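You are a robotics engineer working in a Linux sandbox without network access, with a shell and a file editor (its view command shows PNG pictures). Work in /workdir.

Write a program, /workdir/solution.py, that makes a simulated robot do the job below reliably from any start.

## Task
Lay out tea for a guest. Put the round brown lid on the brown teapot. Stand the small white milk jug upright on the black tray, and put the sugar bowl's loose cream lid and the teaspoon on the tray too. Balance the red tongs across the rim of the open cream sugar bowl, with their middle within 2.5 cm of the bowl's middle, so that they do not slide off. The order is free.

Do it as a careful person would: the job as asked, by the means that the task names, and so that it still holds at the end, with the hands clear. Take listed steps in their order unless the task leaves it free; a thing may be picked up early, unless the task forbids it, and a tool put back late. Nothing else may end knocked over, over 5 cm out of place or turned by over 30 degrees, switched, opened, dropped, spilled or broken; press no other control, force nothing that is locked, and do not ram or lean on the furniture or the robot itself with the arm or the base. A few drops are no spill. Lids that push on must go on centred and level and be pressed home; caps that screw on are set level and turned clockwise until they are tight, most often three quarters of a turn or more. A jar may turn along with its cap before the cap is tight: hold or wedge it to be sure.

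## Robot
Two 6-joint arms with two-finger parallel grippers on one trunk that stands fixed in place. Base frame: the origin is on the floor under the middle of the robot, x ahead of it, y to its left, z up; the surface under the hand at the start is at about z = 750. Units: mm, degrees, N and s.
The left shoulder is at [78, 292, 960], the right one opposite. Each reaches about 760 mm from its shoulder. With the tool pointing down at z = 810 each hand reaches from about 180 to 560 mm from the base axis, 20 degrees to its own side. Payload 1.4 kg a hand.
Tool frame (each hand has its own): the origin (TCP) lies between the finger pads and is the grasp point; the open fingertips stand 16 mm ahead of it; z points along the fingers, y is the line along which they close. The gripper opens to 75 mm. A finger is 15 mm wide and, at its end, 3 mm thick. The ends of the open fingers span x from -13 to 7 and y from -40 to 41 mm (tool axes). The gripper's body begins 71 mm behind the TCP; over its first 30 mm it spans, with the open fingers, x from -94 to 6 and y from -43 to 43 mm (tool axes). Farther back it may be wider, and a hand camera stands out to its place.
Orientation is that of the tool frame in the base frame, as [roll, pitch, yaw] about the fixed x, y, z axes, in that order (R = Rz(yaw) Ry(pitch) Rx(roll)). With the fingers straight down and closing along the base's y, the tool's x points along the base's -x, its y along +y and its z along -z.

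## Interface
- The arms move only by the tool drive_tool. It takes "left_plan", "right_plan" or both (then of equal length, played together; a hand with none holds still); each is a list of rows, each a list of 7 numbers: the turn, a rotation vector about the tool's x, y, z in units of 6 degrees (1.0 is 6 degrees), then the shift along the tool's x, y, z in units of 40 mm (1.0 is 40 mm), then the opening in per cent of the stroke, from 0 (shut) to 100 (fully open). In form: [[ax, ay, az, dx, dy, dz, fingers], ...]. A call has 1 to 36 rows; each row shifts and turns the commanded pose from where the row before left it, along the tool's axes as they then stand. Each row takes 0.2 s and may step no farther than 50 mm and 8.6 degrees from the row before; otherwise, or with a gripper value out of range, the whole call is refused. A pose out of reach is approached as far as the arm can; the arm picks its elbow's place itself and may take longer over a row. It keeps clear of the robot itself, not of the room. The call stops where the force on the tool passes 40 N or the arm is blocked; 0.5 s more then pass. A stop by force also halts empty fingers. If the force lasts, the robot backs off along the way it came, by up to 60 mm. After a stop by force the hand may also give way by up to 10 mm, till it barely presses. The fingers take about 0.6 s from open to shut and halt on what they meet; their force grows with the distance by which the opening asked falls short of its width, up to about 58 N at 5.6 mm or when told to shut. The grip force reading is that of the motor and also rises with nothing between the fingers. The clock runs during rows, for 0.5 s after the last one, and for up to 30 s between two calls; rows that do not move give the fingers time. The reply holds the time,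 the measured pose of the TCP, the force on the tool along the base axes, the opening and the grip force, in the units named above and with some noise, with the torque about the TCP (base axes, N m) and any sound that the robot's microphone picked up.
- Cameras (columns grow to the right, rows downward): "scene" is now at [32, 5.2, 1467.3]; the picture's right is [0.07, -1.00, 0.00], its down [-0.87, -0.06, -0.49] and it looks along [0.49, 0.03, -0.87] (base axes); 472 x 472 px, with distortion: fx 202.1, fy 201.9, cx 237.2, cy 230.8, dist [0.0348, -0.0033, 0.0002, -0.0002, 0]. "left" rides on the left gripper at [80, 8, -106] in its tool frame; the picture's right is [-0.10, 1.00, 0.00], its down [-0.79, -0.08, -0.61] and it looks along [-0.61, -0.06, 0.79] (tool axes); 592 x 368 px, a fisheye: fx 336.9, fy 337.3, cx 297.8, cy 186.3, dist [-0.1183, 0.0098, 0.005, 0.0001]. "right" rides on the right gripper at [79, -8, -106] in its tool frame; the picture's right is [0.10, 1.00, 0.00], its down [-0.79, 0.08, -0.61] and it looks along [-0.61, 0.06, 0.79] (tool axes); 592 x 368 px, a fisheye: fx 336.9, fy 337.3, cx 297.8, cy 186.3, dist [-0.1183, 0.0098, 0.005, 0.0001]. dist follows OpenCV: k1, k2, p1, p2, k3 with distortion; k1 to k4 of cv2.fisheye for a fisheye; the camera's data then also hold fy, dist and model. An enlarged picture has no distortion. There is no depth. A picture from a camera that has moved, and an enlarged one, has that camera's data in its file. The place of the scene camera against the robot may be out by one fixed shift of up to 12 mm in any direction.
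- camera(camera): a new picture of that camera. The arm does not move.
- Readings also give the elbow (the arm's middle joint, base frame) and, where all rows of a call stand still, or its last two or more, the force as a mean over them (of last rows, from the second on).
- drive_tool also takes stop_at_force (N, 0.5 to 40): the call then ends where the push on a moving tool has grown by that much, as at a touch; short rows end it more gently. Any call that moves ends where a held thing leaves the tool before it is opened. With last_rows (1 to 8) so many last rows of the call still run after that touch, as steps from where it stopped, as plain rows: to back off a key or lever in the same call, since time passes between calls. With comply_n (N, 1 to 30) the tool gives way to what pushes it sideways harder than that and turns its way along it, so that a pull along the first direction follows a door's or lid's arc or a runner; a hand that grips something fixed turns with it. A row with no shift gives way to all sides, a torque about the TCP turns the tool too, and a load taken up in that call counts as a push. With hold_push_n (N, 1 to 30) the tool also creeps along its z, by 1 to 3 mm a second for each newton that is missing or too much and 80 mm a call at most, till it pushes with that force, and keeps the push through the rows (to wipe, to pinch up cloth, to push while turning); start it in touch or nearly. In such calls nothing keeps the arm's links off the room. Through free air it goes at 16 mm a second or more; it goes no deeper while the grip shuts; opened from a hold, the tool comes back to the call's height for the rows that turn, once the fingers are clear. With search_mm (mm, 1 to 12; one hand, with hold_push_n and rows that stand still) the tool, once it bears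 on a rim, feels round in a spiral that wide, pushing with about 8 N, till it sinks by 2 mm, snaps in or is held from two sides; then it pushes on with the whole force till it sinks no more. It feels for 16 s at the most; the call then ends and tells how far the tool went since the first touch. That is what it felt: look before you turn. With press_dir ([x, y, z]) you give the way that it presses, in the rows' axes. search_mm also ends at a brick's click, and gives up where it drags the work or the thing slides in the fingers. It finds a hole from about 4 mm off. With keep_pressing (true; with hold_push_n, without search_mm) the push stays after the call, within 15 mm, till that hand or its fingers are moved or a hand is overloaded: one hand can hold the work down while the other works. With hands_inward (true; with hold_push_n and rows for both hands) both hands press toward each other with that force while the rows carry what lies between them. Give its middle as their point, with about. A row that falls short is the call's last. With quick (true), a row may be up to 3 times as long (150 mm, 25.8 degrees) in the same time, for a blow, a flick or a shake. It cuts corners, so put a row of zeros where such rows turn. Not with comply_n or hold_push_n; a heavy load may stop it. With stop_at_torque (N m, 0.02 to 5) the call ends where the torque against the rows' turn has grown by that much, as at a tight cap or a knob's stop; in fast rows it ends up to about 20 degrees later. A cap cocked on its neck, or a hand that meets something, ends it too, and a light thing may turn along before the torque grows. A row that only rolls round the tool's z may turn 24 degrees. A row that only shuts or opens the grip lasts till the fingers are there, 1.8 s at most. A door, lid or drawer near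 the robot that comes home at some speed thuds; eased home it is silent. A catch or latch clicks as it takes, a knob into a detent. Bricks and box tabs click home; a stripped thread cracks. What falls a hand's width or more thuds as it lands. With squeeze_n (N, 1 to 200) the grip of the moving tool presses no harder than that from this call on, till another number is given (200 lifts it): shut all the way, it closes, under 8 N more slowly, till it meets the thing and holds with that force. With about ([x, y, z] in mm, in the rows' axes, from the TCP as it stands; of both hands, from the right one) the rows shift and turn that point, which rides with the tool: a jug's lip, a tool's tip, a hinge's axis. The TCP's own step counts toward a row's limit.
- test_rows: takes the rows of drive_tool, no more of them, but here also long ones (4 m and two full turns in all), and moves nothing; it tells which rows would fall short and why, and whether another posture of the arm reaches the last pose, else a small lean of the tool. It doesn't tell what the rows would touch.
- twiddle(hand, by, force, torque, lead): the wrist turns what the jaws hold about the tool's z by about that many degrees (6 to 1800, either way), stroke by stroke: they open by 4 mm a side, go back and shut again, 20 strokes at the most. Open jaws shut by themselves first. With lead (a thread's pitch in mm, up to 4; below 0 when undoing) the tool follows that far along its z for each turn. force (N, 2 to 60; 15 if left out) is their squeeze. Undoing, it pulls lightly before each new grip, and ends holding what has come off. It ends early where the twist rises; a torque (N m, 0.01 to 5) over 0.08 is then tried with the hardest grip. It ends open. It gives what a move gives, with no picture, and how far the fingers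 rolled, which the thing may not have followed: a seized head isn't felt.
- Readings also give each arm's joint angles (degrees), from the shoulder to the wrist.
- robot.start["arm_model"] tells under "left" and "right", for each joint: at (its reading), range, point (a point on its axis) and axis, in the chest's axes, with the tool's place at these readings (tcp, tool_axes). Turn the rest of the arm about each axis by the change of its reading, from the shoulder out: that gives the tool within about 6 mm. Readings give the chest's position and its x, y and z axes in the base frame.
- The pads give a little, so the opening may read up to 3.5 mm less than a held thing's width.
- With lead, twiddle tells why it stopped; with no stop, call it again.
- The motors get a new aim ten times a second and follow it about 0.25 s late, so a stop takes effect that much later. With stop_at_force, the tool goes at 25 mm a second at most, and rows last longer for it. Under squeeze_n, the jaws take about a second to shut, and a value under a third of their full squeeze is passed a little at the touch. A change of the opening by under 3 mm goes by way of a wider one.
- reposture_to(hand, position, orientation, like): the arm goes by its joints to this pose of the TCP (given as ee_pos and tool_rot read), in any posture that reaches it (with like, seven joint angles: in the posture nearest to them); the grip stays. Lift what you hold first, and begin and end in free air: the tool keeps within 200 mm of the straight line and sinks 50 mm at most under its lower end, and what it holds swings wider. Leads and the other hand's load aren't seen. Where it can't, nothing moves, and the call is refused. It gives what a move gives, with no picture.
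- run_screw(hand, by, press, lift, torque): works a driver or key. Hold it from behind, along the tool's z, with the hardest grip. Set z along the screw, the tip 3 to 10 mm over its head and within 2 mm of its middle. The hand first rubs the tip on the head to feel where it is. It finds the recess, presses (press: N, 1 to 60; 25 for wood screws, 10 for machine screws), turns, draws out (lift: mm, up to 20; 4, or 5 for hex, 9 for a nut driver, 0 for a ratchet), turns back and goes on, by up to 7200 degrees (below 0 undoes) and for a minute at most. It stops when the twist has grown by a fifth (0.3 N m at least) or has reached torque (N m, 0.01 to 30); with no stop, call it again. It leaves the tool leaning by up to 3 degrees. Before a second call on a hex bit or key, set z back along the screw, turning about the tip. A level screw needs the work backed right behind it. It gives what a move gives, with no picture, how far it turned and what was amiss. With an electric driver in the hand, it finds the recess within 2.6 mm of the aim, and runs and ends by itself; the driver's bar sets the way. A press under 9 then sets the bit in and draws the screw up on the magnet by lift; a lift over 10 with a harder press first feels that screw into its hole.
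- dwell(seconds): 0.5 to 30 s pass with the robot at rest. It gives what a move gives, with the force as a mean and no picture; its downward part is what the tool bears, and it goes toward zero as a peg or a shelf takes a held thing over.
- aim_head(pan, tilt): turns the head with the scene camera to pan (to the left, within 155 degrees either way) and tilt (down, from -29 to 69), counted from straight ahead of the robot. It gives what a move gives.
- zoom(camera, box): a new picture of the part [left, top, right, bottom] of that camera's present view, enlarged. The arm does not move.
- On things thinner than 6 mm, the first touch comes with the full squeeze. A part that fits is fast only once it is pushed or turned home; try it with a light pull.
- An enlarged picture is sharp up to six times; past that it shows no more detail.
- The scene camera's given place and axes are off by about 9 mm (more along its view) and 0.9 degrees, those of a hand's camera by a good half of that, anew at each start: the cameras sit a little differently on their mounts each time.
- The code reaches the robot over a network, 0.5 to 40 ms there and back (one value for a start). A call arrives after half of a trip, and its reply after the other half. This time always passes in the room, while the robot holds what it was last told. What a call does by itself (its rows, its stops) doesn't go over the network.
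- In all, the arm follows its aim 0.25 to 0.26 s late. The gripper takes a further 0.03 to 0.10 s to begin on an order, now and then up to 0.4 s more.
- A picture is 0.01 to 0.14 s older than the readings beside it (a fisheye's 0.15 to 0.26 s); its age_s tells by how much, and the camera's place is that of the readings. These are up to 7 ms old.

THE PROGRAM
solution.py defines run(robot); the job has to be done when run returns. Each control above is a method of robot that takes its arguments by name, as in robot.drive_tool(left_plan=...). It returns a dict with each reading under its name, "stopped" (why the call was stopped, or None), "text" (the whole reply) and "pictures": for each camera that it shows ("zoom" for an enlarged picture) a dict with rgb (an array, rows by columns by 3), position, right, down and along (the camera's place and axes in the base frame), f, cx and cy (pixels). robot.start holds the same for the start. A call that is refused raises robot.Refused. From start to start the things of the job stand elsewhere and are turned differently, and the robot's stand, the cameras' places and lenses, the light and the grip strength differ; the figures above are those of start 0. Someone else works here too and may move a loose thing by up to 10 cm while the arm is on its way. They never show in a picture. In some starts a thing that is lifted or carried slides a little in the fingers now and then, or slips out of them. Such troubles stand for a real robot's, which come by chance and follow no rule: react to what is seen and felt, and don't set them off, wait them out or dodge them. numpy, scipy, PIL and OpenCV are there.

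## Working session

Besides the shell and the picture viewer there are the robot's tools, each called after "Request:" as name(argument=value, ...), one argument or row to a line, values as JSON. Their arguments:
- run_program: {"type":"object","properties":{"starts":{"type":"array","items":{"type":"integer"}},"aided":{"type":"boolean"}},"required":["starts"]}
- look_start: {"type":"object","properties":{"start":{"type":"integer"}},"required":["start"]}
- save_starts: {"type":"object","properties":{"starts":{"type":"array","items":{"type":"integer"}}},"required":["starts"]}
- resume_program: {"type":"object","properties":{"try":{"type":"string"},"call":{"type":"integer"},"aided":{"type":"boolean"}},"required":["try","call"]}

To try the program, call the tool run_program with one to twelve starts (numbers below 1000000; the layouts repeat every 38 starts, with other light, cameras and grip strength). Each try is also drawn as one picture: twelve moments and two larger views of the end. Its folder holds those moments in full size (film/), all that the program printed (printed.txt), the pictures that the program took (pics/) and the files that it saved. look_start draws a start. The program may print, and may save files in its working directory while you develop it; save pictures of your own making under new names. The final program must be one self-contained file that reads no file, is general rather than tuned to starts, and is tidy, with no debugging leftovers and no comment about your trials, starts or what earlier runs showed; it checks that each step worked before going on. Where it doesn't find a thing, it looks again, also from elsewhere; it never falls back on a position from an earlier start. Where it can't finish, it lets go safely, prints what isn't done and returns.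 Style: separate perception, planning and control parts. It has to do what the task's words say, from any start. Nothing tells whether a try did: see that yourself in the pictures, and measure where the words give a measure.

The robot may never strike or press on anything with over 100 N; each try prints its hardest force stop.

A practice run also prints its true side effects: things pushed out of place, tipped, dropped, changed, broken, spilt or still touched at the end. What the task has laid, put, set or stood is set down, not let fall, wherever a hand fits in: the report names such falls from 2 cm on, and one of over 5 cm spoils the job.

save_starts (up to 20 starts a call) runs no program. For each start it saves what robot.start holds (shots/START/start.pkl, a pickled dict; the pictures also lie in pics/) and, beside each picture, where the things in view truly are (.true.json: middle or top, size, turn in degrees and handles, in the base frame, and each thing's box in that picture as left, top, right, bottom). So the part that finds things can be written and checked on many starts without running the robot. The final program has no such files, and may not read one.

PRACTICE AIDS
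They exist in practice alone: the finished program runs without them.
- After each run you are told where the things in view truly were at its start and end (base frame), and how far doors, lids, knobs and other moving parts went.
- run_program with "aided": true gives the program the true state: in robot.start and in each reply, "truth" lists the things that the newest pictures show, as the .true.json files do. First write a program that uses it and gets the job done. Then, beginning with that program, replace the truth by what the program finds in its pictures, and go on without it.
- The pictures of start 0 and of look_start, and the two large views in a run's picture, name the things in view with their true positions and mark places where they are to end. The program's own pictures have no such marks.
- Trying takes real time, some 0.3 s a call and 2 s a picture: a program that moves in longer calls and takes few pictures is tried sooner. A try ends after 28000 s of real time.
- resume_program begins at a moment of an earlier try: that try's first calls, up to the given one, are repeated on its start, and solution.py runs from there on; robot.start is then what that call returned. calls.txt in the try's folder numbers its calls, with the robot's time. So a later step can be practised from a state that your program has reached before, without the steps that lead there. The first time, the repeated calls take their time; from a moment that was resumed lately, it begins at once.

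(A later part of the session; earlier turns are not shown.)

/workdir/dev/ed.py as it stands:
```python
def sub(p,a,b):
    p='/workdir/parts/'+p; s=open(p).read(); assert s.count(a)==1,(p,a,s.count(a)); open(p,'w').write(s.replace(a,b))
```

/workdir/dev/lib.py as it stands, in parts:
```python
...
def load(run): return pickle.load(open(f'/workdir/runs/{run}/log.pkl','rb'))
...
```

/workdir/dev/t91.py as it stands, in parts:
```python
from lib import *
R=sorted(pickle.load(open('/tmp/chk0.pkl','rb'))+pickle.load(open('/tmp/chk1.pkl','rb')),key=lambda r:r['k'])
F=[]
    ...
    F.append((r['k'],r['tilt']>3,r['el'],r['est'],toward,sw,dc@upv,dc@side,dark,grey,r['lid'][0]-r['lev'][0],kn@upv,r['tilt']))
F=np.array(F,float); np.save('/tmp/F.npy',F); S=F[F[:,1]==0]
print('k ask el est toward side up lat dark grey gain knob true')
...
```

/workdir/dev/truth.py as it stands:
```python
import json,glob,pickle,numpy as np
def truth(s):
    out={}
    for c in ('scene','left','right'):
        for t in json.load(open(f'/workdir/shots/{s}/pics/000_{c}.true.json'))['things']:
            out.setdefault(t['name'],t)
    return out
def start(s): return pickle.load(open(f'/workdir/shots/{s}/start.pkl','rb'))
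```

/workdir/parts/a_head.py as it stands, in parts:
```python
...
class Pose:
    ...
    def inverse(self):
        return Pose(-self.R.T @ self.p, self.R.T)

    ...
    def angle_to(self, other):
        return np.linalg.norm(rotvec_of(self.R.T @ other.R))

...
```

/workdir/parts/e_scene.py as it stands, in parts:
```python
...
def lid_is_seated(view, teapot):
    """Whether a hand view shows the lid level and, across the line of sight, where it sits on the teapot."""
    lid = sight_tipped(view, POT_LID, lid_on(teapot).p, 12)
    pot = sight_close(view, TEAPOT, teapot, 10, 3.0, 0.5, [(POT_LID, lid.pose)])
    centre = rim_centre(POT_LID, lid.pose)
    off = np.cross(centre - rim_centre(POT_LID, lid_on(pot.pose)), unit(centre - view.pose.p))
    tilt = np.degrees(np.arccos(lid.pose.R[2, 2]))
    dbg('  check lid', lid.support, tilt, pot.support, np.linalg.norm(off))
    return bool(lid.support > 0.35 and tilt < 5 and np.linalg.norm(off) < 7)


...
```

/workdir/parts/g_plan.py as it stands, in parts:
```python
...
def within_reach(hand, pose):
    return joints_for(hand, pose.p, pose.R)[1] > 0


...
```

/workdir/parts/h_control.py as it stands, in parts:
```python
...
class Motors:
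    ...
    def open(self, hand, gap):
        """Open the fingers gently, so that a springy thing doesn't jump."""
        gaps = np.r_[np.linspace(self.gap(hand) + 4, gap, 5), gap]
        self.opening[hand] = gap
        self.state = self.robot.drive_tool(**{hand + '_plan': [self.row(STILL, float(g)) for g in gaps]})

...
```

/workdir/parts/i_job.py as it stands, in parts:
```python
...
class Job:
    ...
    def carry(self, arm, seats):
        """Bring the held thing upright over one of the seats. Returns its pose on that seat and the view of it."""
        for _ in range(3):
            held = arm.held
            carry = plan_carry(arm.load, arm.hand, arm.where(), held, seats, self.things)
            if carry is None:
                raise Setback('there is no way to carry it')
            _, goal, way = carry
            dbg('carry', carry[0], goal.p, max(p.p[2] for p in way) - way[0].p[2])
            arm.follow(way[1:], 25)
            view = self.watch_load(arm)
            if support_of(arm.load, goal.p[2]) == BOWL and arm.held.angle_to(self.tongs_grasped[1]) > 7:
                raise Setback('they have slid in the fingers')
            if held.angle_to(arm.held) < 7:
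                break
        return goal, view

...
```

```bash
cd /workdir; cat > dev/t92.py <<'E'
from lib import *
np.set_printoptions(precision=2,suppress=True,linewidth=200)
F=np.load('/tmp/F.npy'); R=sorted(pickle.load(open('/tmp/chk0.pkl','rb'))+pickle.load(open('/tmp/chk1.pkl','rb')),key=lambda r:r['k'])
sup=np.array([r['lid'][0] for r in R]); off=np.array([r['off'] for r in R])
ask=F[:,1]>0; est=F[:,3]; up=F[:,6]; lat=F[:,7]; dark=F[:,8]; toward=F[:,4]
def rep(n,ok): print('%-50s missed %d/%d  false %d/%d'%(n,(ok&ask).sum(),ask.sum(),(~ok&~ask).sum(),(~ask).sum()))
rep('now',(sup>.35)&(est<5)&(off<7))
for t in (3.5,4,4.5,5):
  for u in (3.5,4,4.5,9):
    rep('tilt<%g up<%g'%(t,u),(sup>.35)&(est<t)&(off<7)&(up<u))
for s in (6,6.5,7,7.5,8): rep('tilt+off<%g'%s,(sup>.35)&(est+off<s)&(est<5))
for s in (6,6.5,7,7.5,8): rep('tilt+up<%g'%s,(sup>.35)&(est+up<s)&(est<5)&(off<7))
print(np.c_[F[:,[0,2,3,4,5,6,7,8,12]],off,sup][ask&(sup>.35)&(est<5)&(off<7)])
E
PYTHONPATH=dev python3 dev/t92.py
```

```text
Traceback (most recent call last):
  File "/workdir/dev/t92.py", line 1, in <module>
    from lib import *
  File "/workdir/dev/lib.py", line 3, in <module>
    for _f in sorted(glob.glob('/workdir/parts/[a-y]_*.py')): exec(compile(open(_f).read(),_f,'exec'))
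                                                              ~~~~^^^^^^^^^^^^^^^^^^^^^^^^^^^^^^^^^^^^
  File "/workdir/parts/a_head.py", line 12, in <module>
    import cv2
ModuleNotFoundError: No module named 'cv2'
```

```bash
cd /workdir; echo $PYTHONPATH; cd dev; python3 t92.py
```

```text
now                                                missed 9/77  false 5/152
tilt<3.5 up<3.5                                    missed 2/77  false 8/152
tilt<3.5 up<4                                      missed 2/77  false 7/152
tilt<3.5 up<4.5                                    missed 3/77  false 7/152
tilt<3.5 up<9                                      missed 5/77  false 5/152
tilt<4 up<3.5                                      missed 2/77  false 8/152
tilt<4 up<4                                        missed 2/77  false 7/152
tilt<4 up<4.5                                      missed 3/77  false 7/152
tilt<4 up<9                                        missed 5/77  false 5/152
tilt<4.5 up<3.5                                    missed 3/77  false 8/152
tilt<4.5 up<4                                      missed 3/77  false 7/152
tilt<4.5 up<4.5                                    missed 5/77  false 7/152
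tilt<4.5 up<9                                      missed 7/77  false 5/152
tilt<5 up<3.5                                      missed 4/77  false 8/152
tilt<5 up<4                                        missed 4/77  false 7/152
tilt<5 up<4.5                                      missed 6/77  false 7/152
tilt<5 up<9                                        missed 9/77  false 5/152
tilt+off<6                                         missed 1/77  false 10/152
tilt+off<6.5                                       missed 3/77  false 8/152
tilt+off<7                                         missed 5/77  false 8/152
tilt+off<7.5                                       missed 5/77  false 6/152
tilt+off<8                                         missed 5/77  false 5/152
tilt+up<6                                          missed 3/77  false 8/152
tilt+up<6.5                                        missed 5/77  false 7/152
tilt+up<7                                          missed 5/77  false 6/152
tilt+up<7.5                                        missed 5/77  false 5/152
tilt+up<8                                          missed 5/77  false 5/152
[[ 52.    18.08   2.16   1.39   1.65   4.25  -0.03   0.18   6.     4.08   0.52]
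 [ 53.     8.71   4.16   3.91   1.42   4.25  -0.61   0.67   9.     4.04   0.65]
 [131.    15.77   1.28  -0.78   1.01   1.7   -4.64   0.24   7.     4.87   0.65]
 [155.    24.49   3.3    3.25  -0.55   5.09   0.57   0.24   9.     5.12   0.76]
 [167.    28.69   4.07   0.36   4.05   2.18  -1.75   0.13   8.     2.9    0.72]
 [172.    30.42   4.79   4.37  -1.95   5.14   2.11   0.19   7.     5.37   0.67]
 [173.    23.1    3.22   2.65  -1.82   5.76   2.59   0.16   7.     6.04   0.57]
 [203.    13.38   3.29  -3.25  -0.53   0.11   2.47   0.58   6.     2.48   0.74]
 [204.    18.75   4.68  -4.41  -1.55  -0.21   2.1    0.6    6.     2.1    0.76]]
```

```bash
cd /workdir/dev; cat >> t92.py <<'E'
for s in (6,6.5,7): rep('tilt<4, tilt+off<%g'%s,(sup>.35)&(est+off<s)&(est<4))
for s in (4,4.5,5): rep('tilt<4, off<%g'%s,(sup>.35)&(off<s)&(est<4))
print(np.c_[F[:,[0,2,3,4,5,6,7,8,12]],off,sup][~ask&((off>3.8)|(est>3.3))])
E
python3 t92.py | tail -32; cat ed.py
```

```text
[[ 52.    18.08   2.16   1.39   1.65   4.25  -0.03   0.18   6.     4.08   0.52]
 [ 53.     8.71   4.16   3.91   1.42   4.25  -0.61   0.67   9.     4.04   0.65]
 [131.    15.77   1.28  -0.78   1.01   1.7   -4.64   0.24   7.     4.87   0.65]
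 [155.    24.49   3.3    3.25  -0.55   5.09   0.57   0.24   9.     5.12   0.76]
 [167.    28.69   4.07   0.36   4.05   2.18  -1.75   0.13   8.     2.9    0.72]
 [172.    30.42   4.79   4.37  -1.95   5.14   2.11   0.19   7.     5.37   0.67]
 [173.    23.1    3.22   2.65  -1.82   5.76   2.59   0.16   7.     6.04   0.57]
 [203.    13.38   3.29  -3.25  -0.53   0.11   2.47   0.58   6.     2.48   0.74]
 [204.    18.75   4.68  -4.41  -1.55  -0.21   2.1    0.6    6.     2.1    0.76]]
tilt<4, tilt+off<6                                 missed 1/77  false 10/152
tilt<4, tilt+off<6.5                               missed 3/77  false 8/152
tilt<4, tilt+off<7                                 missed 3/77  false 8/152
tilt<4, off<4                                      missed 1/77  false 15/152
tilt<4, off<4.5                                    missed 2/77  false 10/152
tilt<4, off<5                                      missed 3/77  false 10/152
[[  7.    38.95   0.5   -0.15   0.48   2.21   3.5    0.13   0.     4.23   0.6 ]
 [ 11.    23.03   1.07  -0.35   1.01   1.85   3.79   0.1    0.     4.35   0.65]
 [ 14.    38.61   0.18  -0.18   0.06   0.81   3.62   0.14   0.     3.83   0.71]
 [ 18.    38.81   0.47  -0.09   0.46   3.11   4.     0.11   0.     5.19   0.67]
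 [ 47.    10.21   0.81  -0.59   0.56   5.71  -3.78   0.33   0.     6.58   0.44]
 [ 49.     8.47   1.76  -0.6    1.65   5.38   2.72   0.58   0.     5.85   0.54]
 [ 56.    16.96   5.61  -5.59  -0.46   2.04   1.89   0.27   0.     2.34   0.62]
 [ 61.    18.24   1.38  -0.62  -1.24   4.    -2.45   0.38   0.     4.16   0.58]
 [ 67.    33.19   0.69  -0.     0.69  -1.71   5.3    0.09   0.     5.52   0.6 ]
 [ 68.    37.98   0.43  -0.08   0.42   2.46   2.99   0.15   0.     4.11   0.74]
 [ 77.    19.25   3.43  -3.35   0.7   -2.71   3.01   0.25   0.     3.91   0.5 ]
 [104.    33.12   0.95  -0.3    0.9    2.08   3.65   0.15   0.     4.32   0.66]
 [106.    37.66   0.45   0.1    0.44   1.4    4.88   0.14   0.     5.18   0.74]
 [114.     7.51   0.42   0.35   0.24   0.23  -3.89   0.17   0.     3.89   0.42]
 [128.    20.31   9.55  -9.34   1.96   1.2   -1.04   0.2    0.     1.61   0.69]
 [129.    20.55   9.47  -9.39   1.19   0.93   1.37   0.17   0.     1.64   0.72]
 [218.    18.51  14.66 -12.54   7.48   0.29   6.34   0.18   0.     6.25   0.47]]
def sub(p,a,b):
    p='/workdir/parts/'+p; s=open(p).read(); assert s.count(a)==1,(p,a,s.count(a)); open(p,'w').write(s.replace(a,b))
```

```bash
cd /workdir/dev; python3 - <<'E'
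from ed import sub
sub('e_scene.py',"return bool(lid.support > 0.35 and tilt < 5 and np.linalg.norm(off) < 7)","return bool(lid.support > 0.35 and tilt < 4 and tilt + np.linalg.norm(off) < 7)")
sub('i_job.py',"            if held.angle_to(arm.held) < 7:\n","            if held.angle_to(arm.held) < 7 and within_reach(arm.hand, goal @ arm.held.inverse()):\n")
E
cd ..; ./build.sh; cat dev/sum.py; cat dev/rec.py
```

```text
"""one line per run: final truth checks"""
import sys,glob,pickle,numpy as np,re
for d in sorted(glob.glob('/workdir/runs/%s_*'%sys.argv[1])):
    t=open(d+'/dbg.txt').read()
    f=lambda pat:' '.join(re.findall(pat,t))
    print(d[14:],'| lid',f(r'lid above (\S+)'),'| touch',f(r'touch (\S+)'),'| check',f(r'check lid (\S+ \S+)'),'| minloc',min(re.findall(r'locate [a-z ]+ ([\d.]+)',t) or ['']),'| spoon',f(r'  spoon (\S+)'),'|',f(r'(?m)^(\d+) \S+ (?:SETBACK|      stop)'))


import pickle, time, traceback
class Rec:
    def __init__(s, robot):
        s._r = robot; s.start = robot.start; s.Refused = robot.Refused; s.log = [('start', s._clean(robot.start))]; s.f = open('dbg.txt', 'w'); s.t = 0; s.last = {}; s.potyaw = 0
    def _clean(s, r):
        d = {k: v for k, v in r.items() if k != 'pictures'}; d['pictures'] = {k: dict(v) for k, v in r.get('pictures', {}).items()}; return d
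    def tr(s, d):
        T = {t['name']: t for t in d.get('truth') or [] if 'centre' in t and 'yaw' in t}
        for n, t in T.items():
            if n not in SHAPES: continue
            now = np.r_[t['centre'], t.get('tilt') or 0]
            if n in s.last and np.abs(now - s.last[n]).max() > (0.5 if n == 'teapot lid' else 1.5):
                extra = now[:3] - vec(*s.last['teapot'][:2], 0) - 2.8 * heading(s.potyaw) if n == 'teapot lid' and 'teapot' in s.last and now[2] > 830 else ''
                print('%d        TRUE' % len(s.log), n, now, t['yaw'], extra, file=s.f, flush=True)
            if n not in s.last or np.abs(now - s.last[n]).max() > (0.5 if n == 'teapot lid' else 1.5): s.last[n] = now
            if n == 'teapot': s.potyaw = t['yaw']
    def __getattr__(s, name):
        def call(**kw):
            r = getattr(s._r, name)(**kw); d = s._clean(r); d['args'] = kw; s.tr(d); s.log.append((name, d)); s.t = r.get('time_s', s.t); return r
        return call
REC = None
def dbg(*a):
    np.set_printoptions(precision=2, suppress=True, linewidth=200)
    print('%d %.1f' % (len(REC.log) - 1, REC.t), *[round(float(x), 2) if isinstance(x, (float, np.floating)) else x for x in a], file=REC.f, flush=True)
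_run = run
OUT = []; _J = []; _pp = lambda p: (p.p, p.R)
_init, _look, _desk = Job.__init__, Cameras.look, Cameras.desk
def _init2(j, r): _init(j, r); _J.append(j)
def _things(): return {n: _pp(p) for n, p in _J[-1].things.items()} if _J else {}
def _look2(c, arm):
    v = _look(c, arm); OUT.append(dict(i=len(REC.log) - 1, kind='hand', hand=arm.hand, pose=_pp(v.pose), tool=_pp(arm.where()), mount=_pp(arm.model.mount), gap=c.motors.gap(arm.hand), things=_things(), truth=REC.log[-1][1].get('truth'), load=arm.load, held=arm.held and _pp(arm.held))); return v
def _desk2(c):
    i = len(REC.log); v = _desk(c); OUT.append(dict(i=i, kind='plan', head=c.head.copy(), things=_things(), truth=REC.log[i][1].get('truth'))); return v
Job.__init__, Cameras.look, Cameras.desk = _init2, _look2, _desk2
def run(robot):
    global REC
    REC = Rec(robot)
    try: _run(REC)
    except Exception:
        dbg(traceback.format_exc()); print('CRASH', traceback.format_exc()[-300:])
    finally:
        pickle.dump(REC.log, open('log.pkl', 'wb')); pickle.dump(OUT, open('views.pkl', 'wb'))
```

Request:
run_program(
  starts=[392,401,402,403,404,406,413,421,430,444,451,459],
  aided=false,
)

```text
start 392: the program ran to its end; ended at 607 s after 660 calls; force stops 0; side effects: none; picture: runs/043_start392/film.png
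truly, at the start (base frame, mm): teapot lid middle [512.0, 322.0, 770.0], turned -48.0 degrees; teapot middle [704.0, 439.0, 797.0], turned -6.0 degrees; milk jug middle [545.0, -44.0, 800.0], turned -2.0 degrees; tea tray top [410.0, -270.0, 755.0], turned -90.0 degrees; sugar bowl lid middle [643.0, 61.0, 768.0], turned -82.0 degrees; teaspoon middle [336.0, -37.0, 757.0], turned 144.0 degrees; tongs middle [372.0, 368.0, 765.0], turned -90.0 degrees; sugar bowl middle [327.0, 174.0, 782.0], turned 158.0 degrees; leather tray middle [410.0, -270.0, 761.0], turned -90.0 degrees; top desk drawer middle [459.0, 80.0, 613.0], slid to 0.0 (shut 0.0, open 360.0)
truly, at the end (base frame, mm): teapot lid middle [707.0, 440.0, 854.0], turned -17.0 degrees; teapot middle [704.0, 439.0, 797.0], turned -6.0 degrees; milk jug middle [427.0, -352.0, 805.0], turned -18.0 degrees; tea tray top [410.0, -270.0, 755.0], turned -90.0 degrees; sugar bowl lid middle [374.0, -188.0, 773.0], turned -117.0 degrees; teaspoon middle [412.0, -268.0, 762.0], turned -176.0 degrees; tongs middle [325.0, 178.0, 824.0], turned -25.0 degrees; sugar bowl middle [327.0, 174.0, 782.0], turned 158.0 degrees; leather tray middle [410.0, -270.0, 761.0], turned -90.0 degrees; tea bag middle [547.0, -510.0, 760.0]
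truly, parts that move: top desk drawer slides from 0 (shut) to 360 (open) mm: 0 at the start, 0 to 0 on the way, 0 at the end; kettle lid turns from 0 (shut) to 80 (open) degrees: 0 at the start, 0 to 0 on the way, 0 at the end; kettle switch turns from 0 (shut) to 14 (open) degrees: 0 at the start, 0 to 0 on the way, 0 at the end; desk light switch rocker turns from -7 (shut) to 7 (open) degrees: 7 at the start, 7 to 7 on the way, 7 at the end; kettle lid button slides from 0 (shut) to 3 (open) mm: -0 at the start, -0 to -0 on the way, -0 at the end; middle desk drawer slides from 0 (shut) to 360 (open) mm: 0 at the start, 0 to 0 on the way, 0 at the end; earbud case lid turns from 0 (shut) to 100 (open) degrees: -0 at the start, -0 to -0 on the way, -0 at the end
Moving the teapot lid: it does not sink into the opening.
Tea is laid out.

start 401: the program ran to its end; ended at 356 s after 362 calls; force stops 0; side effects: none; picture: runs/043_start401/film.png
truly, at the start (base frame, mm): teapot lid middle [522.0, 122.0, 770.0], turned -20.0 degrees; teapot middle [641.0, 298.0, 797.0], turned 91.0 degrees; milk jug middle [558.0, -110.0, 800.0], turned 0.0 degrees; tea tray top [410.0, -320.0, 755.0], turned -90.0 degrees; sugar bowl lid middle [634.0, 5.0, 768.0], turned -54.0 degrees; teaspoon middle [392.0, -20.0, 757.0], turned 168.0 degrees; tongs middle [414.0, 349.0, 765.0], turned -90.0 degrees; sugar bowl middle [381.0, 79.0, 782.0], turned -161.0 degrees; leather tray middle [410.0, -320.0, 761.0], turned -90.0 degrees; top desk drawer middle [459.0, 30.0, 613.0], slid to 0.0 (shut 0.0, open 360.0)
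truly, at the end (base frame, mm): teapot lid middle [643.0, 301.0, 854.0], turned 2.0 degrees; teapot middle [641.0, 298.0, 797.0], turned 91.0 degrees; milk jug middle [427.0, -408.0, 805.0], turned -29.0 degrees; tea tray top [410.0, -320.0, 755.0], turned -90.0 degrees; sugar bowl lid middle [378.0, -240.0, 773.0], turned -87.0 degrees; teaspoon middle [413.0, -319.0, 762.0], turned 175.0 degrees; tongs middle [371.0, 80.0, 824.0], turned 145.0 degrees; sugar bowl middle [381.0, 79.0, 782.0], turned -162.0 degrees; leather tray middle [410.0, -320.0, 761.0], turned -90.0 degrees; tea bag middle [547.0, -560.0, 760.0]
truly, parts that move: top desk drawer slides from 0 (shut) to 360 (open) mm: 0 at the start, 0 to 0 on the way, 0 at the end; kettle lid turns from 0 (shut) to 80 (open) degrees: 0 at the start, 0 to 0 on the way, 0 at the end; kettle switch turns from 0 (shut) to 14 (open) degrees: 0 at the start, 0 to 0 on the way, 0 at the end; desk light switch rocker turns from -7 (shut) to 7 (open) degrees: 7 at the start, 7 to 7 on the way, 7 at the end; kettle lid button slides from 0 (shut) to 3 (open) mm: -0 at the start, -0 to -0 on the way, -0 at the end; earbud case lid turns from 0 (shut) to 100 (open) degrees: -0 at the start, -0 to -0 on the way, -0 at the end; middle desk drawer slides from 0 (shut) to 360 (open) mm: 0 at the start, 0 to 0 on the way, 0 at the end
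Tea is laid out.

start 402: the program ran to its end; ended at 373 s after 388 calls; force stops 0; side effects: none; picture: runs/043_start402/film.png
truly, at the start (base frame, mm): teapot lid middle [497.0, 118.0, 770.0], turned -131.0 degrees; teapot middle [634.0, 381.0, 797.0], turned 4.0 degrees; milk jug middle [551.0, -110.0, 800.0], turned -17.0 degrees; tea tray top [343.0, -316.0, 755.0], turned 95.0 degrees; sugar bowl lid middle [597.0, 2.0, 768.0], turned -88.0 degrees; teaspoon middle [408.0, 3.0, 757.0], turned 176.0 degrees; tongs middle [425.0, 359.0, 765.0], turned -90.0 degrees; sugar bowl middle [340.0, 109.0, 782.0], turned -131.0 degrees; leather tray middle [343.0, -316.0, 761.0], turned 95.0 degrees; top desk drawer middle [409.0, 30.0, 613.0], slid to 0.0 (shut 0.0, open 360.0)
truly, at the end (base frame, mm): teapot lid middle [635.0, 381.0, 854.0], turned -90.0 degrees; teapot middle [634.0, 381.0, 797.0], turned 4.0 degrees; milk jug middle [383.0, -402.0, 805.0], turned -37.0 degrees; tea tray top [343.0, -316.0, 755.0], turned 95.0 degrees; sugar bowl lid middle [381.0, -231.0, 773.0], turned -101.0 degrees; teaspoon middle [342.0, -295.0, 762.0], turned 180.0 degrees; tongs middle [334.0, 107.0, 824.0], turned 144.0 degrees; sugar bowl middle [340.0, 109.0, 782.0], turned -131.0 degrees; leather tray middle [343.0, -316.0, 761.0], turned 95.0 degrees; tea bag middle [497.0, -560.0, 760.0]; tea bag middle [560.0, -558.0, 760.0]; mobile phone middle [563.0, 529.0, 755.0], turned -84.0 degrees; bamboo dish middle [560.0, -558.0, 757.0], turned -89.0 degrees
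truly, parts that move: top desk drawer slides from 0 (shut) to 360 (open) mm: 0 at the start, 0 to 0 on the way, 0 at the end; kettle lid turns from 0 (shut) to 80 (open) degrees: 0 at the start, 0 to 0 on the way, 0 at the end; kettle switch turns from 0 (shut) to 14 (open) degrees: 0 at the start, 0 to 0 on the way, 0 at the end; desk light switch rocker turns from -7 (shut) to 7 (open) degrees: 7 at the start, 7 to 7 on the way, 7 at the end; kettle lid button slides from 0 (shut) to 3 (open) mm: -0 at the start, -0 to -0 on the way, -0 at the end; earbud case lid turns from 0 (shut) to 100 (open) degrees: -0 at the start, -0 to -0 on the way, -0 at the end; middle desk drawer slides from 0 (shut) to 360 (open) mm: 0 at the start, 0 to 0 on the way, 0 at the end
Moving the sugar bowl lid: the hand camera does not find the sugar bowl lid.
Tea is laid out.

start 403: the program ran to its end; ended at 384 s after 386 calls; force stops 0; side effects: none; picture: runs/043_start403/film.png
truly, at the start (base frame, mm): teapot lid middle [622.0, 204.0, 770.0], turned -22.0 degrees; teapot middle [619.0, 395.0, 797.0], turned -99.0 degrees; milk jug middle [558.0, -60.0, 800.0], turned 0.0 degrees; tea tray top [410.0, -270.0, 755.0], turned -90.0 degrees; sugar bowl lid middle [555.0, 46.0, 768.0], turned -10.0 degrees; teaspoon middle [296.0, 54.0, 757.0], turned 114.0 degrees; tongs middle [450.0, 293.0, 765.0], turned -90.0 degrees; sugar bowl middle [295.0, 300.0, 782.0], turned 36.0 degrees; leather tray middle [410.0, -270.0, 761.0], turned -90.0 degrees; top desk drawer middle [459.0, 80.0, 613.0], slid to 0.0 (shut 0.0, open 360.0)
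truly, at the end (base frame, mm): teapot lid middle [617.0, 392.0, 854.0], turned -6.0 degrees; teapot middle [619.0, 395.0, 797.0], turned -98.0 degrees; milk jug middle [426.0, -351.0, 805.0], turned -15.0 degrees; tea tray top [410.0, -270.0, 755.0], turned -90.0 degrees; sugar bowl lid middle [372.0, -186.0, 773.0], turned -41.0 degrees; teaspoon middle [413.0, -269.0, 762.0], turned 5.0 degrees; tongs middle [292.0, 295.0, 824.0], turned -180.0 degrees; sugar bowl middle [295.0, 300.0, 782.0], turned 36.0 degrees; leather tray middle [410.0, -270.0, 761.0], turned -90.0 degrees; tea bag middle [547.0, -510.0, 760.0]
truly, parts that move: top desk drawer slides from 0 (shut) to 360 (open) mm: 0 at the start, 0 to 0 on the way, 0 at the end; kettle lid turns from 0 (shut) to 80 (open) degrees: 0 at the start, 0 to 0 on the way, 0 at the end; kettle switch turns from 0 (shut) to 14 (open) degrees: 0 at the start, 0 to 0 on the way, 0 at the end; desk light switch rocker turns from -7 (shut) to 7 (open) degrees: 7 at the start, 7 to 7 on the way, 7 at the end; kettle lid button slides from 0 (shut) to 3 (open) mm: -0 at the start, -0 to -0 on the way, -0 at the end; earbud case lid turns from 0 (shut) to 100 (open) degrees: -0 at the start, -0 to -0 on the way, -0 at the end; middle desk drawer slides from 0 (shut) to 360 (open) mm: 0 at the start, 0 to 0 on the way, 0 at the end
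Moving the teaspoon: the hand camera does not find the teaspoon.
Tea is laid out.

start 404: the program ran to its end; ended at 356 s after 363 calls; force stops 0; side effects: none; picture: runs/043_start404/film.png
truly, at the start (base frame, mm): teapot lid middle [486.0, 228.0, 770.0], turned -121.0 degrees; teapot middle [491.0, 454.0, 797.0], turned -98.0 degrees; milk jug middle [508.0, -10.0, 800.0], turned 0.0 degrees; tea tray top [360.0, -220.0, 755.0], turned -90.0 degrees; sugar bowl lid middle [521.0, 102.0, 768.0], turned 129.0 degrees; teaspoon middle [285.0, 5.0, 757.0], turned -170.0 degrees; tongs middle [370.0, 361.0, 765.0], turned -90.0 degrees; sugar bowl middle [309.0, 200.0, 782.0], turned 62.0 degrees; leather tray middle [360.0, -220.0, 761.0], turned -90.0 degrees
truly, at the end (base frame, mm): teapot lid middle [490.0, 453.0, 854.0], turned -72.0 degrees; teapot middle [491.0, 454.0, 797.0], turned -98.0 degrees; milk jug middle [384.0, -300.0, 805.0], turned -14.0 degrees; tea tray top [360.0, -220.0, 755.0], turned -90.0 degrees; sugar bowl lid middle [321.0, -136.0, 773.0], turned 93.0 degrees; teaspoon middle [368.0, -217.0, 762.0], turned -165.0 degrees; tongs middle [313.0, 203.0, 824.0], turned -32.0 degrees; sugar bowl middle [309.0, 200.0, 782.0], turned 63.0 degrees; tea bag middle [497.0, -460.0, 760.0]; leather tray middle [360.0, -220.0, 761.0], turned -90.0 degrees; tea bag middle [560.0, -458.0, 760.0]; bamboo dish middle [560.0, -458.0, 757.0], turned -89.0 degrees; mobile phone middle [563.0, 629.0, 755.0], turned -84.0 degrees
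truly, parts that move: kettle lid turns from 0 (shut) to 80 (open) degrees: 0 at the start, 0 to 0 on the way, 0 at the end; kettle switch turns from 0 (shut) to 14 (open) degrees: 0 at the start, 0 to 0 on the way, 0 at the end; desk light switch rocker turns from -7 (shut) to 7 (open) degrees: 7 at the start, 7 to 7 on the way, 7 at the end; earbud case lid turns from 0 (shut) to 100 (open) degrees: -0 at the start, -0 to -0 on the way, -0 at the end; kettle lid button slides from 0 (shut) to 3 (open) mm: -0 at the start, -0 to -0 on the way, -0 at the end; middle desk drawer slides from 0 (shut) to 360 (open) mm: 0 at the start, 0 to 0 on the way, 0 at the end
Tea is laid out.

start 406: the program ran to its end; ended at 723 s after 490 calls; force stops 0; side effects: milk jug tipped; picture: runs/043_start406/film.png
truly, at the start (base frame, mm): teapot lid middle [519.0, 232.0, 770.0], turned -79.0 degrees; teapot middle [689.0, 479.0, 797.0], turned -168.0 degrees; milk jug middle [630.0, -21.0, 800.0], turned -31.0 degrees; tea tray top [410.0, -220.0, 755.0], turned -90.0 degrees; sugar bowl lid middle [626.0, 115.0, 768.0], turned -132.0 degrees; teaspoon middle [398.0, 11.0, 757.0], turned 8.0 degrees; tongs middle [515.0, 422.0, 765.0], turned -90.0 degrees; sugar bowl middle [288.0, 183.0, 782.0], turned -96.0 degrees; leather tray middle [410.0, -220.0, 761.0], turned -90.0 degrees; top desk drawer middle [459.0, 130.0, 613.0], slid to 0.0 (shut 0.0, open 360.0)
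truly, at the end (base frame, mm): teapot lid middle [686.0, 479.0, 854.0], turned -56.0 degrees; teapot middle [689.0, 479.0, 797.0], turned -168.0 degrees; milk jug middle [416.0, -209.0, 784.0], turned -74.0 degrees; tea tray top [410.0, -220.0, 755.0], turned -90.0 degrees; sugar bowl lid middle [365.0, -135.0, 773.0], turned -168.0 degrees; teaspoon middle [410.0, -227.0, 762.0], turned 7.0 degrees; tongs middle [288.0, 188.0, 824.0], turned -27.0 degrees; sugar bowl middle [288.0, 183.0, 782.0], turned -96.0 degrees; leather tray middle [410.0, -220.0, 761.0], turned -90.0 degrees; tea bag middle [547.0, -460.0, 760.0]
truly, parts that move: top desk drawer slides from 0 (shut) to 360 (open) mm: 0 at the start, 0 to 0 on the way, 0 at the end; kettle lid turns from 0 (shut) to 80 (open) degrees: 0 at the start, 0 to 0 on the way, 0 at the end; kettle switch turns from 0 (shut) to 14 (open) degrees: 0 at the start, 0 to 0 on the way, 0 at the end; desk light switch rocker turns from -7 (shut) to 7 (open) degrees: 7 at the start, 7 to 7 on the way, 7 at the end; kettle lid button slides from 0 (shut) to 3 (open) mm: -0 at the start, -0 to -0 on the way, -0 at the end; earbud case lid turns from 0 (shut) to 100 (open) degrees: -0 at the start, -0 to -0 on the way, -0 at the end; middle desk drawer slides from 0 (shut) to 360 (open) mm: 0 at the start, 0 to 0 on the way, 0 at the end
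Moving the milk jug: the fingers do not hold the milk jug.
Moving the milk jug: the hand camera does not find the milk jug.
Moving the tongs: the hand camera does not find the tongs.
Not done: the milk jug is not on the tray.

start 413: the program ran to its end; ended at 429 s after 432 calls; force stops 0; side effects: none; picture: runs/043_start413/film.png
truly, at the start (base frame, mm): teapot lid middle [643.0, 282.0, 770.0], turned -13.0 degrees; teapot middle [710.0, 479.0, 797.0], turned -10.0 degrees; milk jug middle [608.0, -10.0, 800.0], turned 0.0 degrees; tea tray top [415.0, -266.0, 755.0], turned 93.0 degrees; sugar bowl lid middle [706.0, 108.0, 768.0], turned 139.0 degrees; teaspoon middle [447.0, -51.0, 757.0], turned 17.0 degrees; tongs middle [553.0, 276.0, 765.0], turned -90.0 degrees; sugar bowl middle [473.0, 135.0, 782.0], turned 99.0 degrees; leather tray middle [415.0, -266.0, 761.0], turned 93.0 degrees
truly, at the end (base frame, mm): teapot lid middle [714.0, 480.0, 854.0], turned 5.0 degrees; teapot middle [710.0, 479.0, 797.0], turned -10.0 degrees; milk jug middle [440.0, -347.0, 805.0], turned -19.0 degrees; tea tray top [415.0, -266.0, 755.0], turned 93.0 degrees; sugar bowl lid middle [377.0, -172.0, 773.0], turned 99.0 degrees; teaspoon middle [419.0, -245.0, 762.0], turned 8.0 degrees; tongs middle [472.0, 139.0, 824.0], turned -22.0 degrees; sugar bowl middle [473.0, 135.0, 782.0], turned 99.0 degrees; leather tray middle [415.0, -266.0, 761.0], turned 93.0 degrees; tea bag middle [597.0, -460.0, 760.0]
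truly, parts that move: top desk drawer slides from 0 (shut) to 360 (open) mm: 0 at the start, 0 to 0 on the way, 0 at the end; kettle lid turns from 0 (shut) to 80 (open) degrees: 0 at the start, 0 to 0 on the way, 0 at the end; kettle switch turns from 0 (shut) to 14 (open) degrees: 0 at the start, 0 to 0 on the way, 0 at the end; kettle lid button slides from 0 (shut) to 3 (open) mm: -0 at the start, -0 to -0 on the way, -0 at the end; earbud case lid turns from 0 (shut) to 100 (open) degrees: -0 at the start, -0 to -0 on the way, -0 at the end; middle desk drawer slides from 0 (shut) to 360 (open) mm: 0 at the start, 0 to 0 on the way, 0 at the end
Moving the tongs: they have slid in the fingers.
Tea is laid out.

start 421: the program ran to its end; ended at 382 s after 396 calls; force stops 0; side effects: none; picture: runs/043_start421/film.png
truly, at the start (base frame, mm): teapot lid middle [552.0, 225.0, 770.0], turned 73.0 degrees; teapot middle [679.0, 453.0, 797.0], turned 180.0 degrees; milk jug middle [558.0, -60.0, 800.0], turned 0.0 degrees; tea tray top [410.0, -270.0, 755.0], turned -90.0 degrees; sugar bowl lid middle [567.0, 121.0, 768.0], turned 11.0 degrees; teaspoon middle [400.0, 59.0, 757.0], turned -12.0 degrees; tongs middle [346.0, 349.0, 765.0], turned -90.0 degrees; sugar bowl middle [429.0, 190.0, 782.0], turned 102.0 degrees; leather tray middle [410.0, -270.0, 761.0], turned -90.0 degrees; top desk drawer middle [459.0, 80.0, 613.0], slid to 0.0 (shut 0.0, open 360.0)
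truly, at the end (base frame, mm): teapot lid middle [675.0, 454.0, 854.0], turned 136.0 degrees; teapot middle [679.0, 453.0, 797.0], turned -180.0 degrees; milk jug middle [428.0, -347.0, 805.0], turned -14.0 degrees; tea tray top [410.0, -270.0, 755.0], turned -90.0 degrees; sugar bowl lid middle [371.0, -186.0, 773.0], turned -57.0 degrees; teaspoon middle [414.0, -268.0, 762.0], turned 5.0 degrees; tongs middle [423.0, 185.0, 824.0], turned 164.0 degrees; sugar bowl middle [429.0, 190.0, 782.0], turned 102.0 degrees; leather tray middle [410.0, -270.0, 761.0], turned -90.0 degrees; tea bag middle [547.0, -510.0, 760.0]
truly, parts that move: top desk drawer slides from 0 (shut) to 360 (open) mm: 0 at the start, 0 to 0 on the way, 0 at the end; kettle lid turns from 0 (shut) to 80 (open) degrees: 0 at the start, 0 to 0 on the way, 0 at the end; kettle switch turns from 0 (shut) to 14 (open) degrees: 0 at the start, 0 to 0 on the way, 0 at the end; desk light switch rocker turns from -7 (shut) to 7 (open) degrees: 7 at the start, 7 to 7 on the way, 7 at the end; kettle lid button slides from 0 (shut) to 3 (open) mm: -0 at the start, -0 to -0 on the way, -0 at the end; earbud case lid turns from 0 (shut) to 100 (open) degrees: -0 at the start, -0 to -0 on the way, -0 at the end; middle desk drawer slides from 0 (shut) to 360 (open) mm: 0 at the start, 0 to 0 on the way, 0 at the end
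Tea is laid out.

start 430: the program ran to its end; ended at 361 s after 379 calls; force stops 0; side effects: none; picture: runs/043_start430/film.png
truly, at the start (base frame, mm): teapot lid middle [512.0, 322.0, 770.0], turned -48.0 degrees; teapot middle [704.0, 439.0, 797.0], turned -6.0 degrees; milk jug middle [545.0, -44.0, 800.0], turned -2.0 degrees; tea tray top [410.0, -270.0, 755.0], turned -90.0 degrees; sugar bowl lid middle [643.0, 61.0, 768.0], turned -82.0 degrees; teaspoon middle [336.0, -37.0, 757.0], turned 144.0 degrees; tongs middle [372.0, 368.0, 765.0], turned -90.0 degrees; sugar bowl middle [327.0, 174.0, 782.0], turned 158.0 degrees; leather tray middle [410.0, -270.0, 761.0], turned -90.0 degrees; top desk drawer middle [459.0, 80.0, 613.0], slid to 0.0 (shut 0.0, open 360.0)
truly, at the end (base frame, mm): teapot lid middle [709.0, 440.0, 854.0], turned -38.0 degrees; teapot middle [704.0, 439.0, 797.0], turned -6.0 degrees; milk jug middle [442.0, -357.0, 805.0], turned -40.0 degrees; tea tray top [410.0, -270.0, 755.0], turned -90.0 degrees; sugar bowl lid middle [375.0, -194.0, 773.0], turned -118.0 degrees; teaspoon middle [432.0, -268.0, 762.0], turned -154.0 degrees; tongs middle [330.0, 177.0, 824.0], turned -25.0 degrees; sugar bowl middle [327.0, 174.0, 782.0], turned 158.0 degrees; leather tray middle [410.0, -270.0, 761.0], turned -90.0 degrees; tea bag middle [547.0, -510.0, 760.0]
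truly, parts that move: top desk drawer slides from 0 (shut) to 360 (open) mm: 0 at the start, 0 to 0 on the way, 0 at the end; kettle lid turns from 0 (shut) to 80 (open) degrees: 0 at the start, 0 to 0 on the way, 0 at the end; kettle switch turns from 0 (shut) to 14 (open) degrees: 0 at the start, 0 to 0 on the way, 0 at the end; desk light switch rocker turns from -7 (shut) to 7 (open) degrees: 7 at the start, 7 to 7 on the way, 7 at the end; kettle lid button slides from 0 (shut) to 3 (open) mm: -0 at the start, -0 to -0 on the way, -0 at the end; middle desk drawer slides from 0 (shut) to 360 (open) mm: 0 at the start, 0 to 0 on the way, 0 at the end; earbud case lid turns from 0 (shut) to 100 (open) degrees: -0 at the start, -0 to -0 on the way, -0 at the end
Tea is laid out.

start 444: the program ran to its end; ended at 380 s after 403 calls; force stops 0; side effects: none; picture: runs/043_start444/film.png
truly, at the start (base frame, mm): teapot lid middle [519.0, 232.0, 770.0], turned -79.0 degrees; teapot middle [689.0, 479.0, 797.0], turned -168.0 degrees; milk jug middle [630.0, -21.0, 800.0], turned -31.0 degrees; tea tray top [410.0, -220.0, 755.0], turned -90.0 degrees; sugar bowl lid middle [626.0, 115.0, 768.0], turned -132.0 degrees; teaspoon middle [398.0, 11.0, 757.0], turned 8.0 degrees; tongs middle [515.0, 422.0, 765.0], turned -90.0 degrees; sugar bowl middle [288.0, 183.0, 782.0], turned -96.0 degrees; leather tray middle [410.0, -220.0, 761.0], turned -90.0 degrees; top desk drawer middle [459.0, 130.0, 613.0], slid to 0.0 (shut 0.0, open 360.0)
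truly, at the end (base frame, mm): teapot lid middle [687.0, 479.0, 854.0], turned -55.0 degrees; teapot middle [689.0, 478.0, 797.0], turned -168.0 degrees; milk jug middle [428.0, -298.0, 805.0], turned -18.0 degrees; tea tray top [410.0, -220.0, 755.0], turned -90.0 degrees; sugar bowl lid middle [370.0, -134.0, 773.0], turned -168.0 degrees; teaspoon middle [412.0, -214.0, 762.0], turned 12.0 degrees; tongs middle [278.0, 182.0, 824.0], turned 144.0 degrees; sugar bowl middle [288.0, 183.0, 782.0], turned -96.0 degrees; leather tray middle [410.0, -220.0, 761.0], turned -90.0 degrees; tea bag middle [547.0, -460.0, 760.0]
truly, parts that move: top desk drawer slides from 0 (shut) to 360 (open) mm: 0 at the start, 0 to 0 on the way, 0 at the end; kettle lid turns from 0 (shut) to 80 (open) degrees: 0 at the start, 0 to 0 on the way, 0 at the end; kettle switch turns from 0 (shut) to 14 (open) degrees: 0 at the start, 0 to 0 on the way, 0 at the end; desk light switch rocker turns from -7 (shut) to 7 (open) degrees: 7 at the start, 7 to 7 on the way, 7 at the end; kettle lid button slides from 0 (shut) to 3 (open) mm: -0 at the start, -0 to -0 on the way, -0 at the end; earbud case lid turns from 0 (shut) to 100 (open) degrees: -0 at the start, -0 to -0 on the way, -0 at the end; middle desk drawer slides from 0 (shut) to 360 (open) mm: 0 at the start, 0 to 0 on the way, 0 at the end
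Tea is laid out.

start 451: the program ran to its end; ended at 419 s after 430 calls; force stops 1, the hardest at 40 N; side effects: none; picture: runs/043_start451/film.png
truly, at the start (base frame, mm): teapot lid middle [643.0, 282.0, 770.0], turned -13.0 degrees; teapot middle [710.0, 479.0, 797.0], turned -10.0 degrees; milk jug middle [608.0, -10.0, 800.0], turned 0.0 degrees; tea tray top [415.0, -266.0, 755.0], turned 93.0 degrees; sugar bowl lid middle [706.0, 108.0, 768.0], turned 139.0 degrees; teaspoon middle [447.0, -51.0, 757.0], turned 17.0 degrees; tongs middle [553.0, 276.0, 765.0], turned -90.0 degrees; sugar bowl middle [473.0, 135.0, 782.0], turned 99.0 degrees; leather tray middle [415.0, -266.0, 761.0], turned 93.0 degrees
truly, at the end (base frame, mm): teapot lid middle [714.0, 480.0, 854.0], turned 5.0 degrees; teapot middle [710.0, 479.0, 797.0], turned -10.0 degrees; milk jug middle [442.0, -344.0, 805.0], turned -17.0 degrees; tea tray top [415.0, -266.0, 755.0], turned 93.0 degrees; sugar bowl lid middle [373.0, -166.0, 773.0], turned 96.0 degrees; teaspoon middle [417.0, -241.0, 762.0], turned 9.0 degrees; tongs middle [476.0, 138.0, 824.0], turned -23.0 degrees; sugar bowl middle [473.0, 135.0, 782.0], turned 99.0 degrees; leather tray middle [415.0, -266.0, 761.0], turned 93.0 degrees; tea bag middle [597.0, -460.0, 760.0]
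truly, parts that move: top desk drawer slides from 0 (shut) to 360 (open) mm: 0 at the start, 0 to 0 on the way, 0 at the end; kettle lid turns from 0 (shut) to 80 (open) degrees: 0 at the start, 0 to 0 on the way, 0 at the end; kettle switch turns from 0 (shut) to 14 (open) degrees: 0 at the start, 0 to 0 on the way, 0 at the end; kettle lid button slides from 0 (shut) to 3 (open) mm: -0 at the start, -0 to -0 on the way, -0 at the end; earbud case lid turns from 0 (shut) to 100 (open) degrees: -0 at the start, -0 to -0 on the way, -0 at the end; middle desk drawer slides from 0 (shut) to 360 (open) mm: 0 at the start, 0 to 0 on the way, 0 at the end
Moving the sugar bowl lid: the left hand could not get there.
Moving the sugar bowl lid: the left hand could not get there.
Tea is laid out.

start 459: the program ran to its end; ended at 431 s after 453 calls; force stops 0; side effects: none; picture: runs/043_start459/film.png
truly, at the start (base frame, mm): teapot lid middle [552.0, 225.0, 770.0], turned 73.0 degrees; teapot middle [679.0, 453.0, 797.0], turned 180.0 degrees; milk jug middle [558.0, -60.0, 800.0], turned 0.0 degrees; tea tray top [410.0, -270.0, 755.0], turned -90.0 degrees; sugar bowl lid middle [567.0, 121.0, 768.0], turned 11.0 degrees; teaspoon middle [400.0, 59.0, 757.0], turned -12.0 degrees; tongs middle [346.0, 349.0, 765.0], turned -90.0 degrees; sugar bowl middle [429.0, 190.0, 782.0], turned 102.0 degrees; leather tray middle [410.0, -270.0, 761.0], turned -90.0 degrees; top desk drawer middle [459.0, 80.0, 613.0], slid to 0.0 (shut 0.0, open 360.0)
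truly, at the end (base frame, mm): teapot lid middle [676.0, 454.0, 854.0], turned 158.0 degrees; teapot middle [679.0, 453.0, 797.0], turned 180.0 degrees; milk jug middle [430.0, -350.0, 805.0], turned -16.0 degrees; tea tray top [410.0, -270.0, 755.0], turned -90.0 degrees; sugar bowl lid middle [380.0, -189.0, 773.0], turned -26.0 degrees; teaspoon middle [433.0, -269.0, 762.0], turned 28.0 degrees; tongs middle [422.0, 186.0, 824.0], turned 164.0 degrees; sugar bowl middle [429.0, 190.0, 782.0], turned 102.0 degrees; leather tray middle [410.0, -270.0, 761.0], turned -90.0 degrees; tea bag middle [547.0, -510.0, 760.0]
truly, parts that move: top desk drawer slides from 0 (shut) to 360 (open) mm: 0 at the start, 0 to 0 on the way, 0 at the end; kettle lid turns from 0 (shut) to 80 (open) degrees: 0 at the start, 0 to 0 on the way, 0 at the end; kettle switch turns from 0 (shut) to 14 (open) degrees: 0 at the start, 0 to 0 on the way, 0 at the end; desk light switch rocker turns from -7 (shut) to 7 (open) degrees: 7 at the start, 7 to 7 on the way, 7 at the end; kettle lid button slides from 0 (shut) to 3 (open) mm: -0 at the start, -0 to -0 on the way, -0 at the end; earbud case lid turns from 0 (shut) to 100 (open) degrees: -0 at the start, -0 to -0 on the way, -0 at the end; middle desk drawer slides from 0 (shut) to 360 (open) mm: 0 at the start, 0 to 0 on the way, 0 at the end
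Moving the teapot lid: the fingers do not hold the teapot lid.
Moving the sugar bowl lid: the fingers do not hold the sugar bowl lid.
Tea is laid out.
```

```bash
cd /workdir; grep -v nudge runs/043_start406/dbg.txt | cut -c1-220 | sed -n 1,200p | grep -n -i -B6 -A12 "MOVE milk" | head -80
```

```text
46-205 209.3   tray 0 0
47-205 209.3   tray 5 5
48-219 219.8   touch -4.58
49-236 229.9   tongs 0.96
50-236 229.9   spoon 0.89
51-236 229.9 survey 8 67 {'tray': [412.9, -221.8, 750.0, 89.2], 'sugar bowl': [296.4, 182.5, 750.0, 0.0], 'milk jug': [621.1, -15.0, 750.0, -30.0], 'sugar bowl lid': [375.3, -138.8, 755.0, 0.0], 'teapot': [700.7, 476.1, 750
52:236 229.9 MOVE milk jug left 5.63 True 55.0 [613.97 -11.01 833.74] [ 394.11 -281.54  755.  ]
53-240 243.4   locate milk jug 0.78 [1.97 1.75 1.69] [-0.    0.01]
54-245 247.1   locate milk jug 0.69 [-0.54  0.73  0.17] [-0.01  0.01]
55-254 254.1 pad at [ 2.09 -0.12 10.24] 751.85
56-255 255.4 gap 61.2
57-268 264.7   held 0.35 [ 1.52 -0.58  5.94] tilt [ 0.06 -7.53 -0.07]
58-268 264.7 carry 6.63 [ 376.11 -281.3   755.  ] 15.85
59-269 270.2       stop: stopped in row 18 (left hand): the held thing left the tool; the commanded pose is now the measured one
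60-269 270.2 SETBACK the fingers do not hold the milk jug
61-283 279.7   tongs 0.96
62-283 279.7   spoon 0.72
63-283 279.7 survey 6 67 {'tray': [412.9, -221.8, 750.0, 89.2], 'sugar bowl': [296.4, 182.4, 750.0, 0.0], 'sugar bowl lid': [369.0, -136.2, 755.0, 0.0], 'teapot': [700.7, 476.0, 750.0, -171.0], 'teapot lid': [700.7, 476.0, 
64:283 279.7 MOVE milk jug right 5.75 True 50.0 [614.89 -12.14 836.28] [ 411.84 -301.77  755.  ]
65-287 292.9   locate milk jug 0.32 [-25.32 -16.45   8.53] [-0.01  0.  ]
66-287 292.9 SETBACK the hand camera does not find the milk jug
67-304 302.8   tongs 0.96
68-304 302.8   spoon 0.72
69-304 302.8 survey 6 66 {'tray': [412.9, -222.7, 750.0, 89.2], 'sugar bowl': [296.3, 182.4, 750.0, 0.0], 'sugar bowl lid': [369.4, -136.6, 755.0, 0.0], 'teapot': [700.6, 476.0, 750.0, -171.0], 'teapot lid': [700.6, 476.0, 
70-307 313.4   tongs 0.86
71-307 313.4   spoon 0.72
72-307 313.4 search {'milk jug'} ['tray', 'sugar bowl', 'tongs']
73-310 324.0   tongs 0.74
74-310 324.0   spoon 0.72
75-310 324.0 search {'milk jug'} ['tray', 'sugar bowl', 'tongs']
76-313 333.8   tongs 0.62
```

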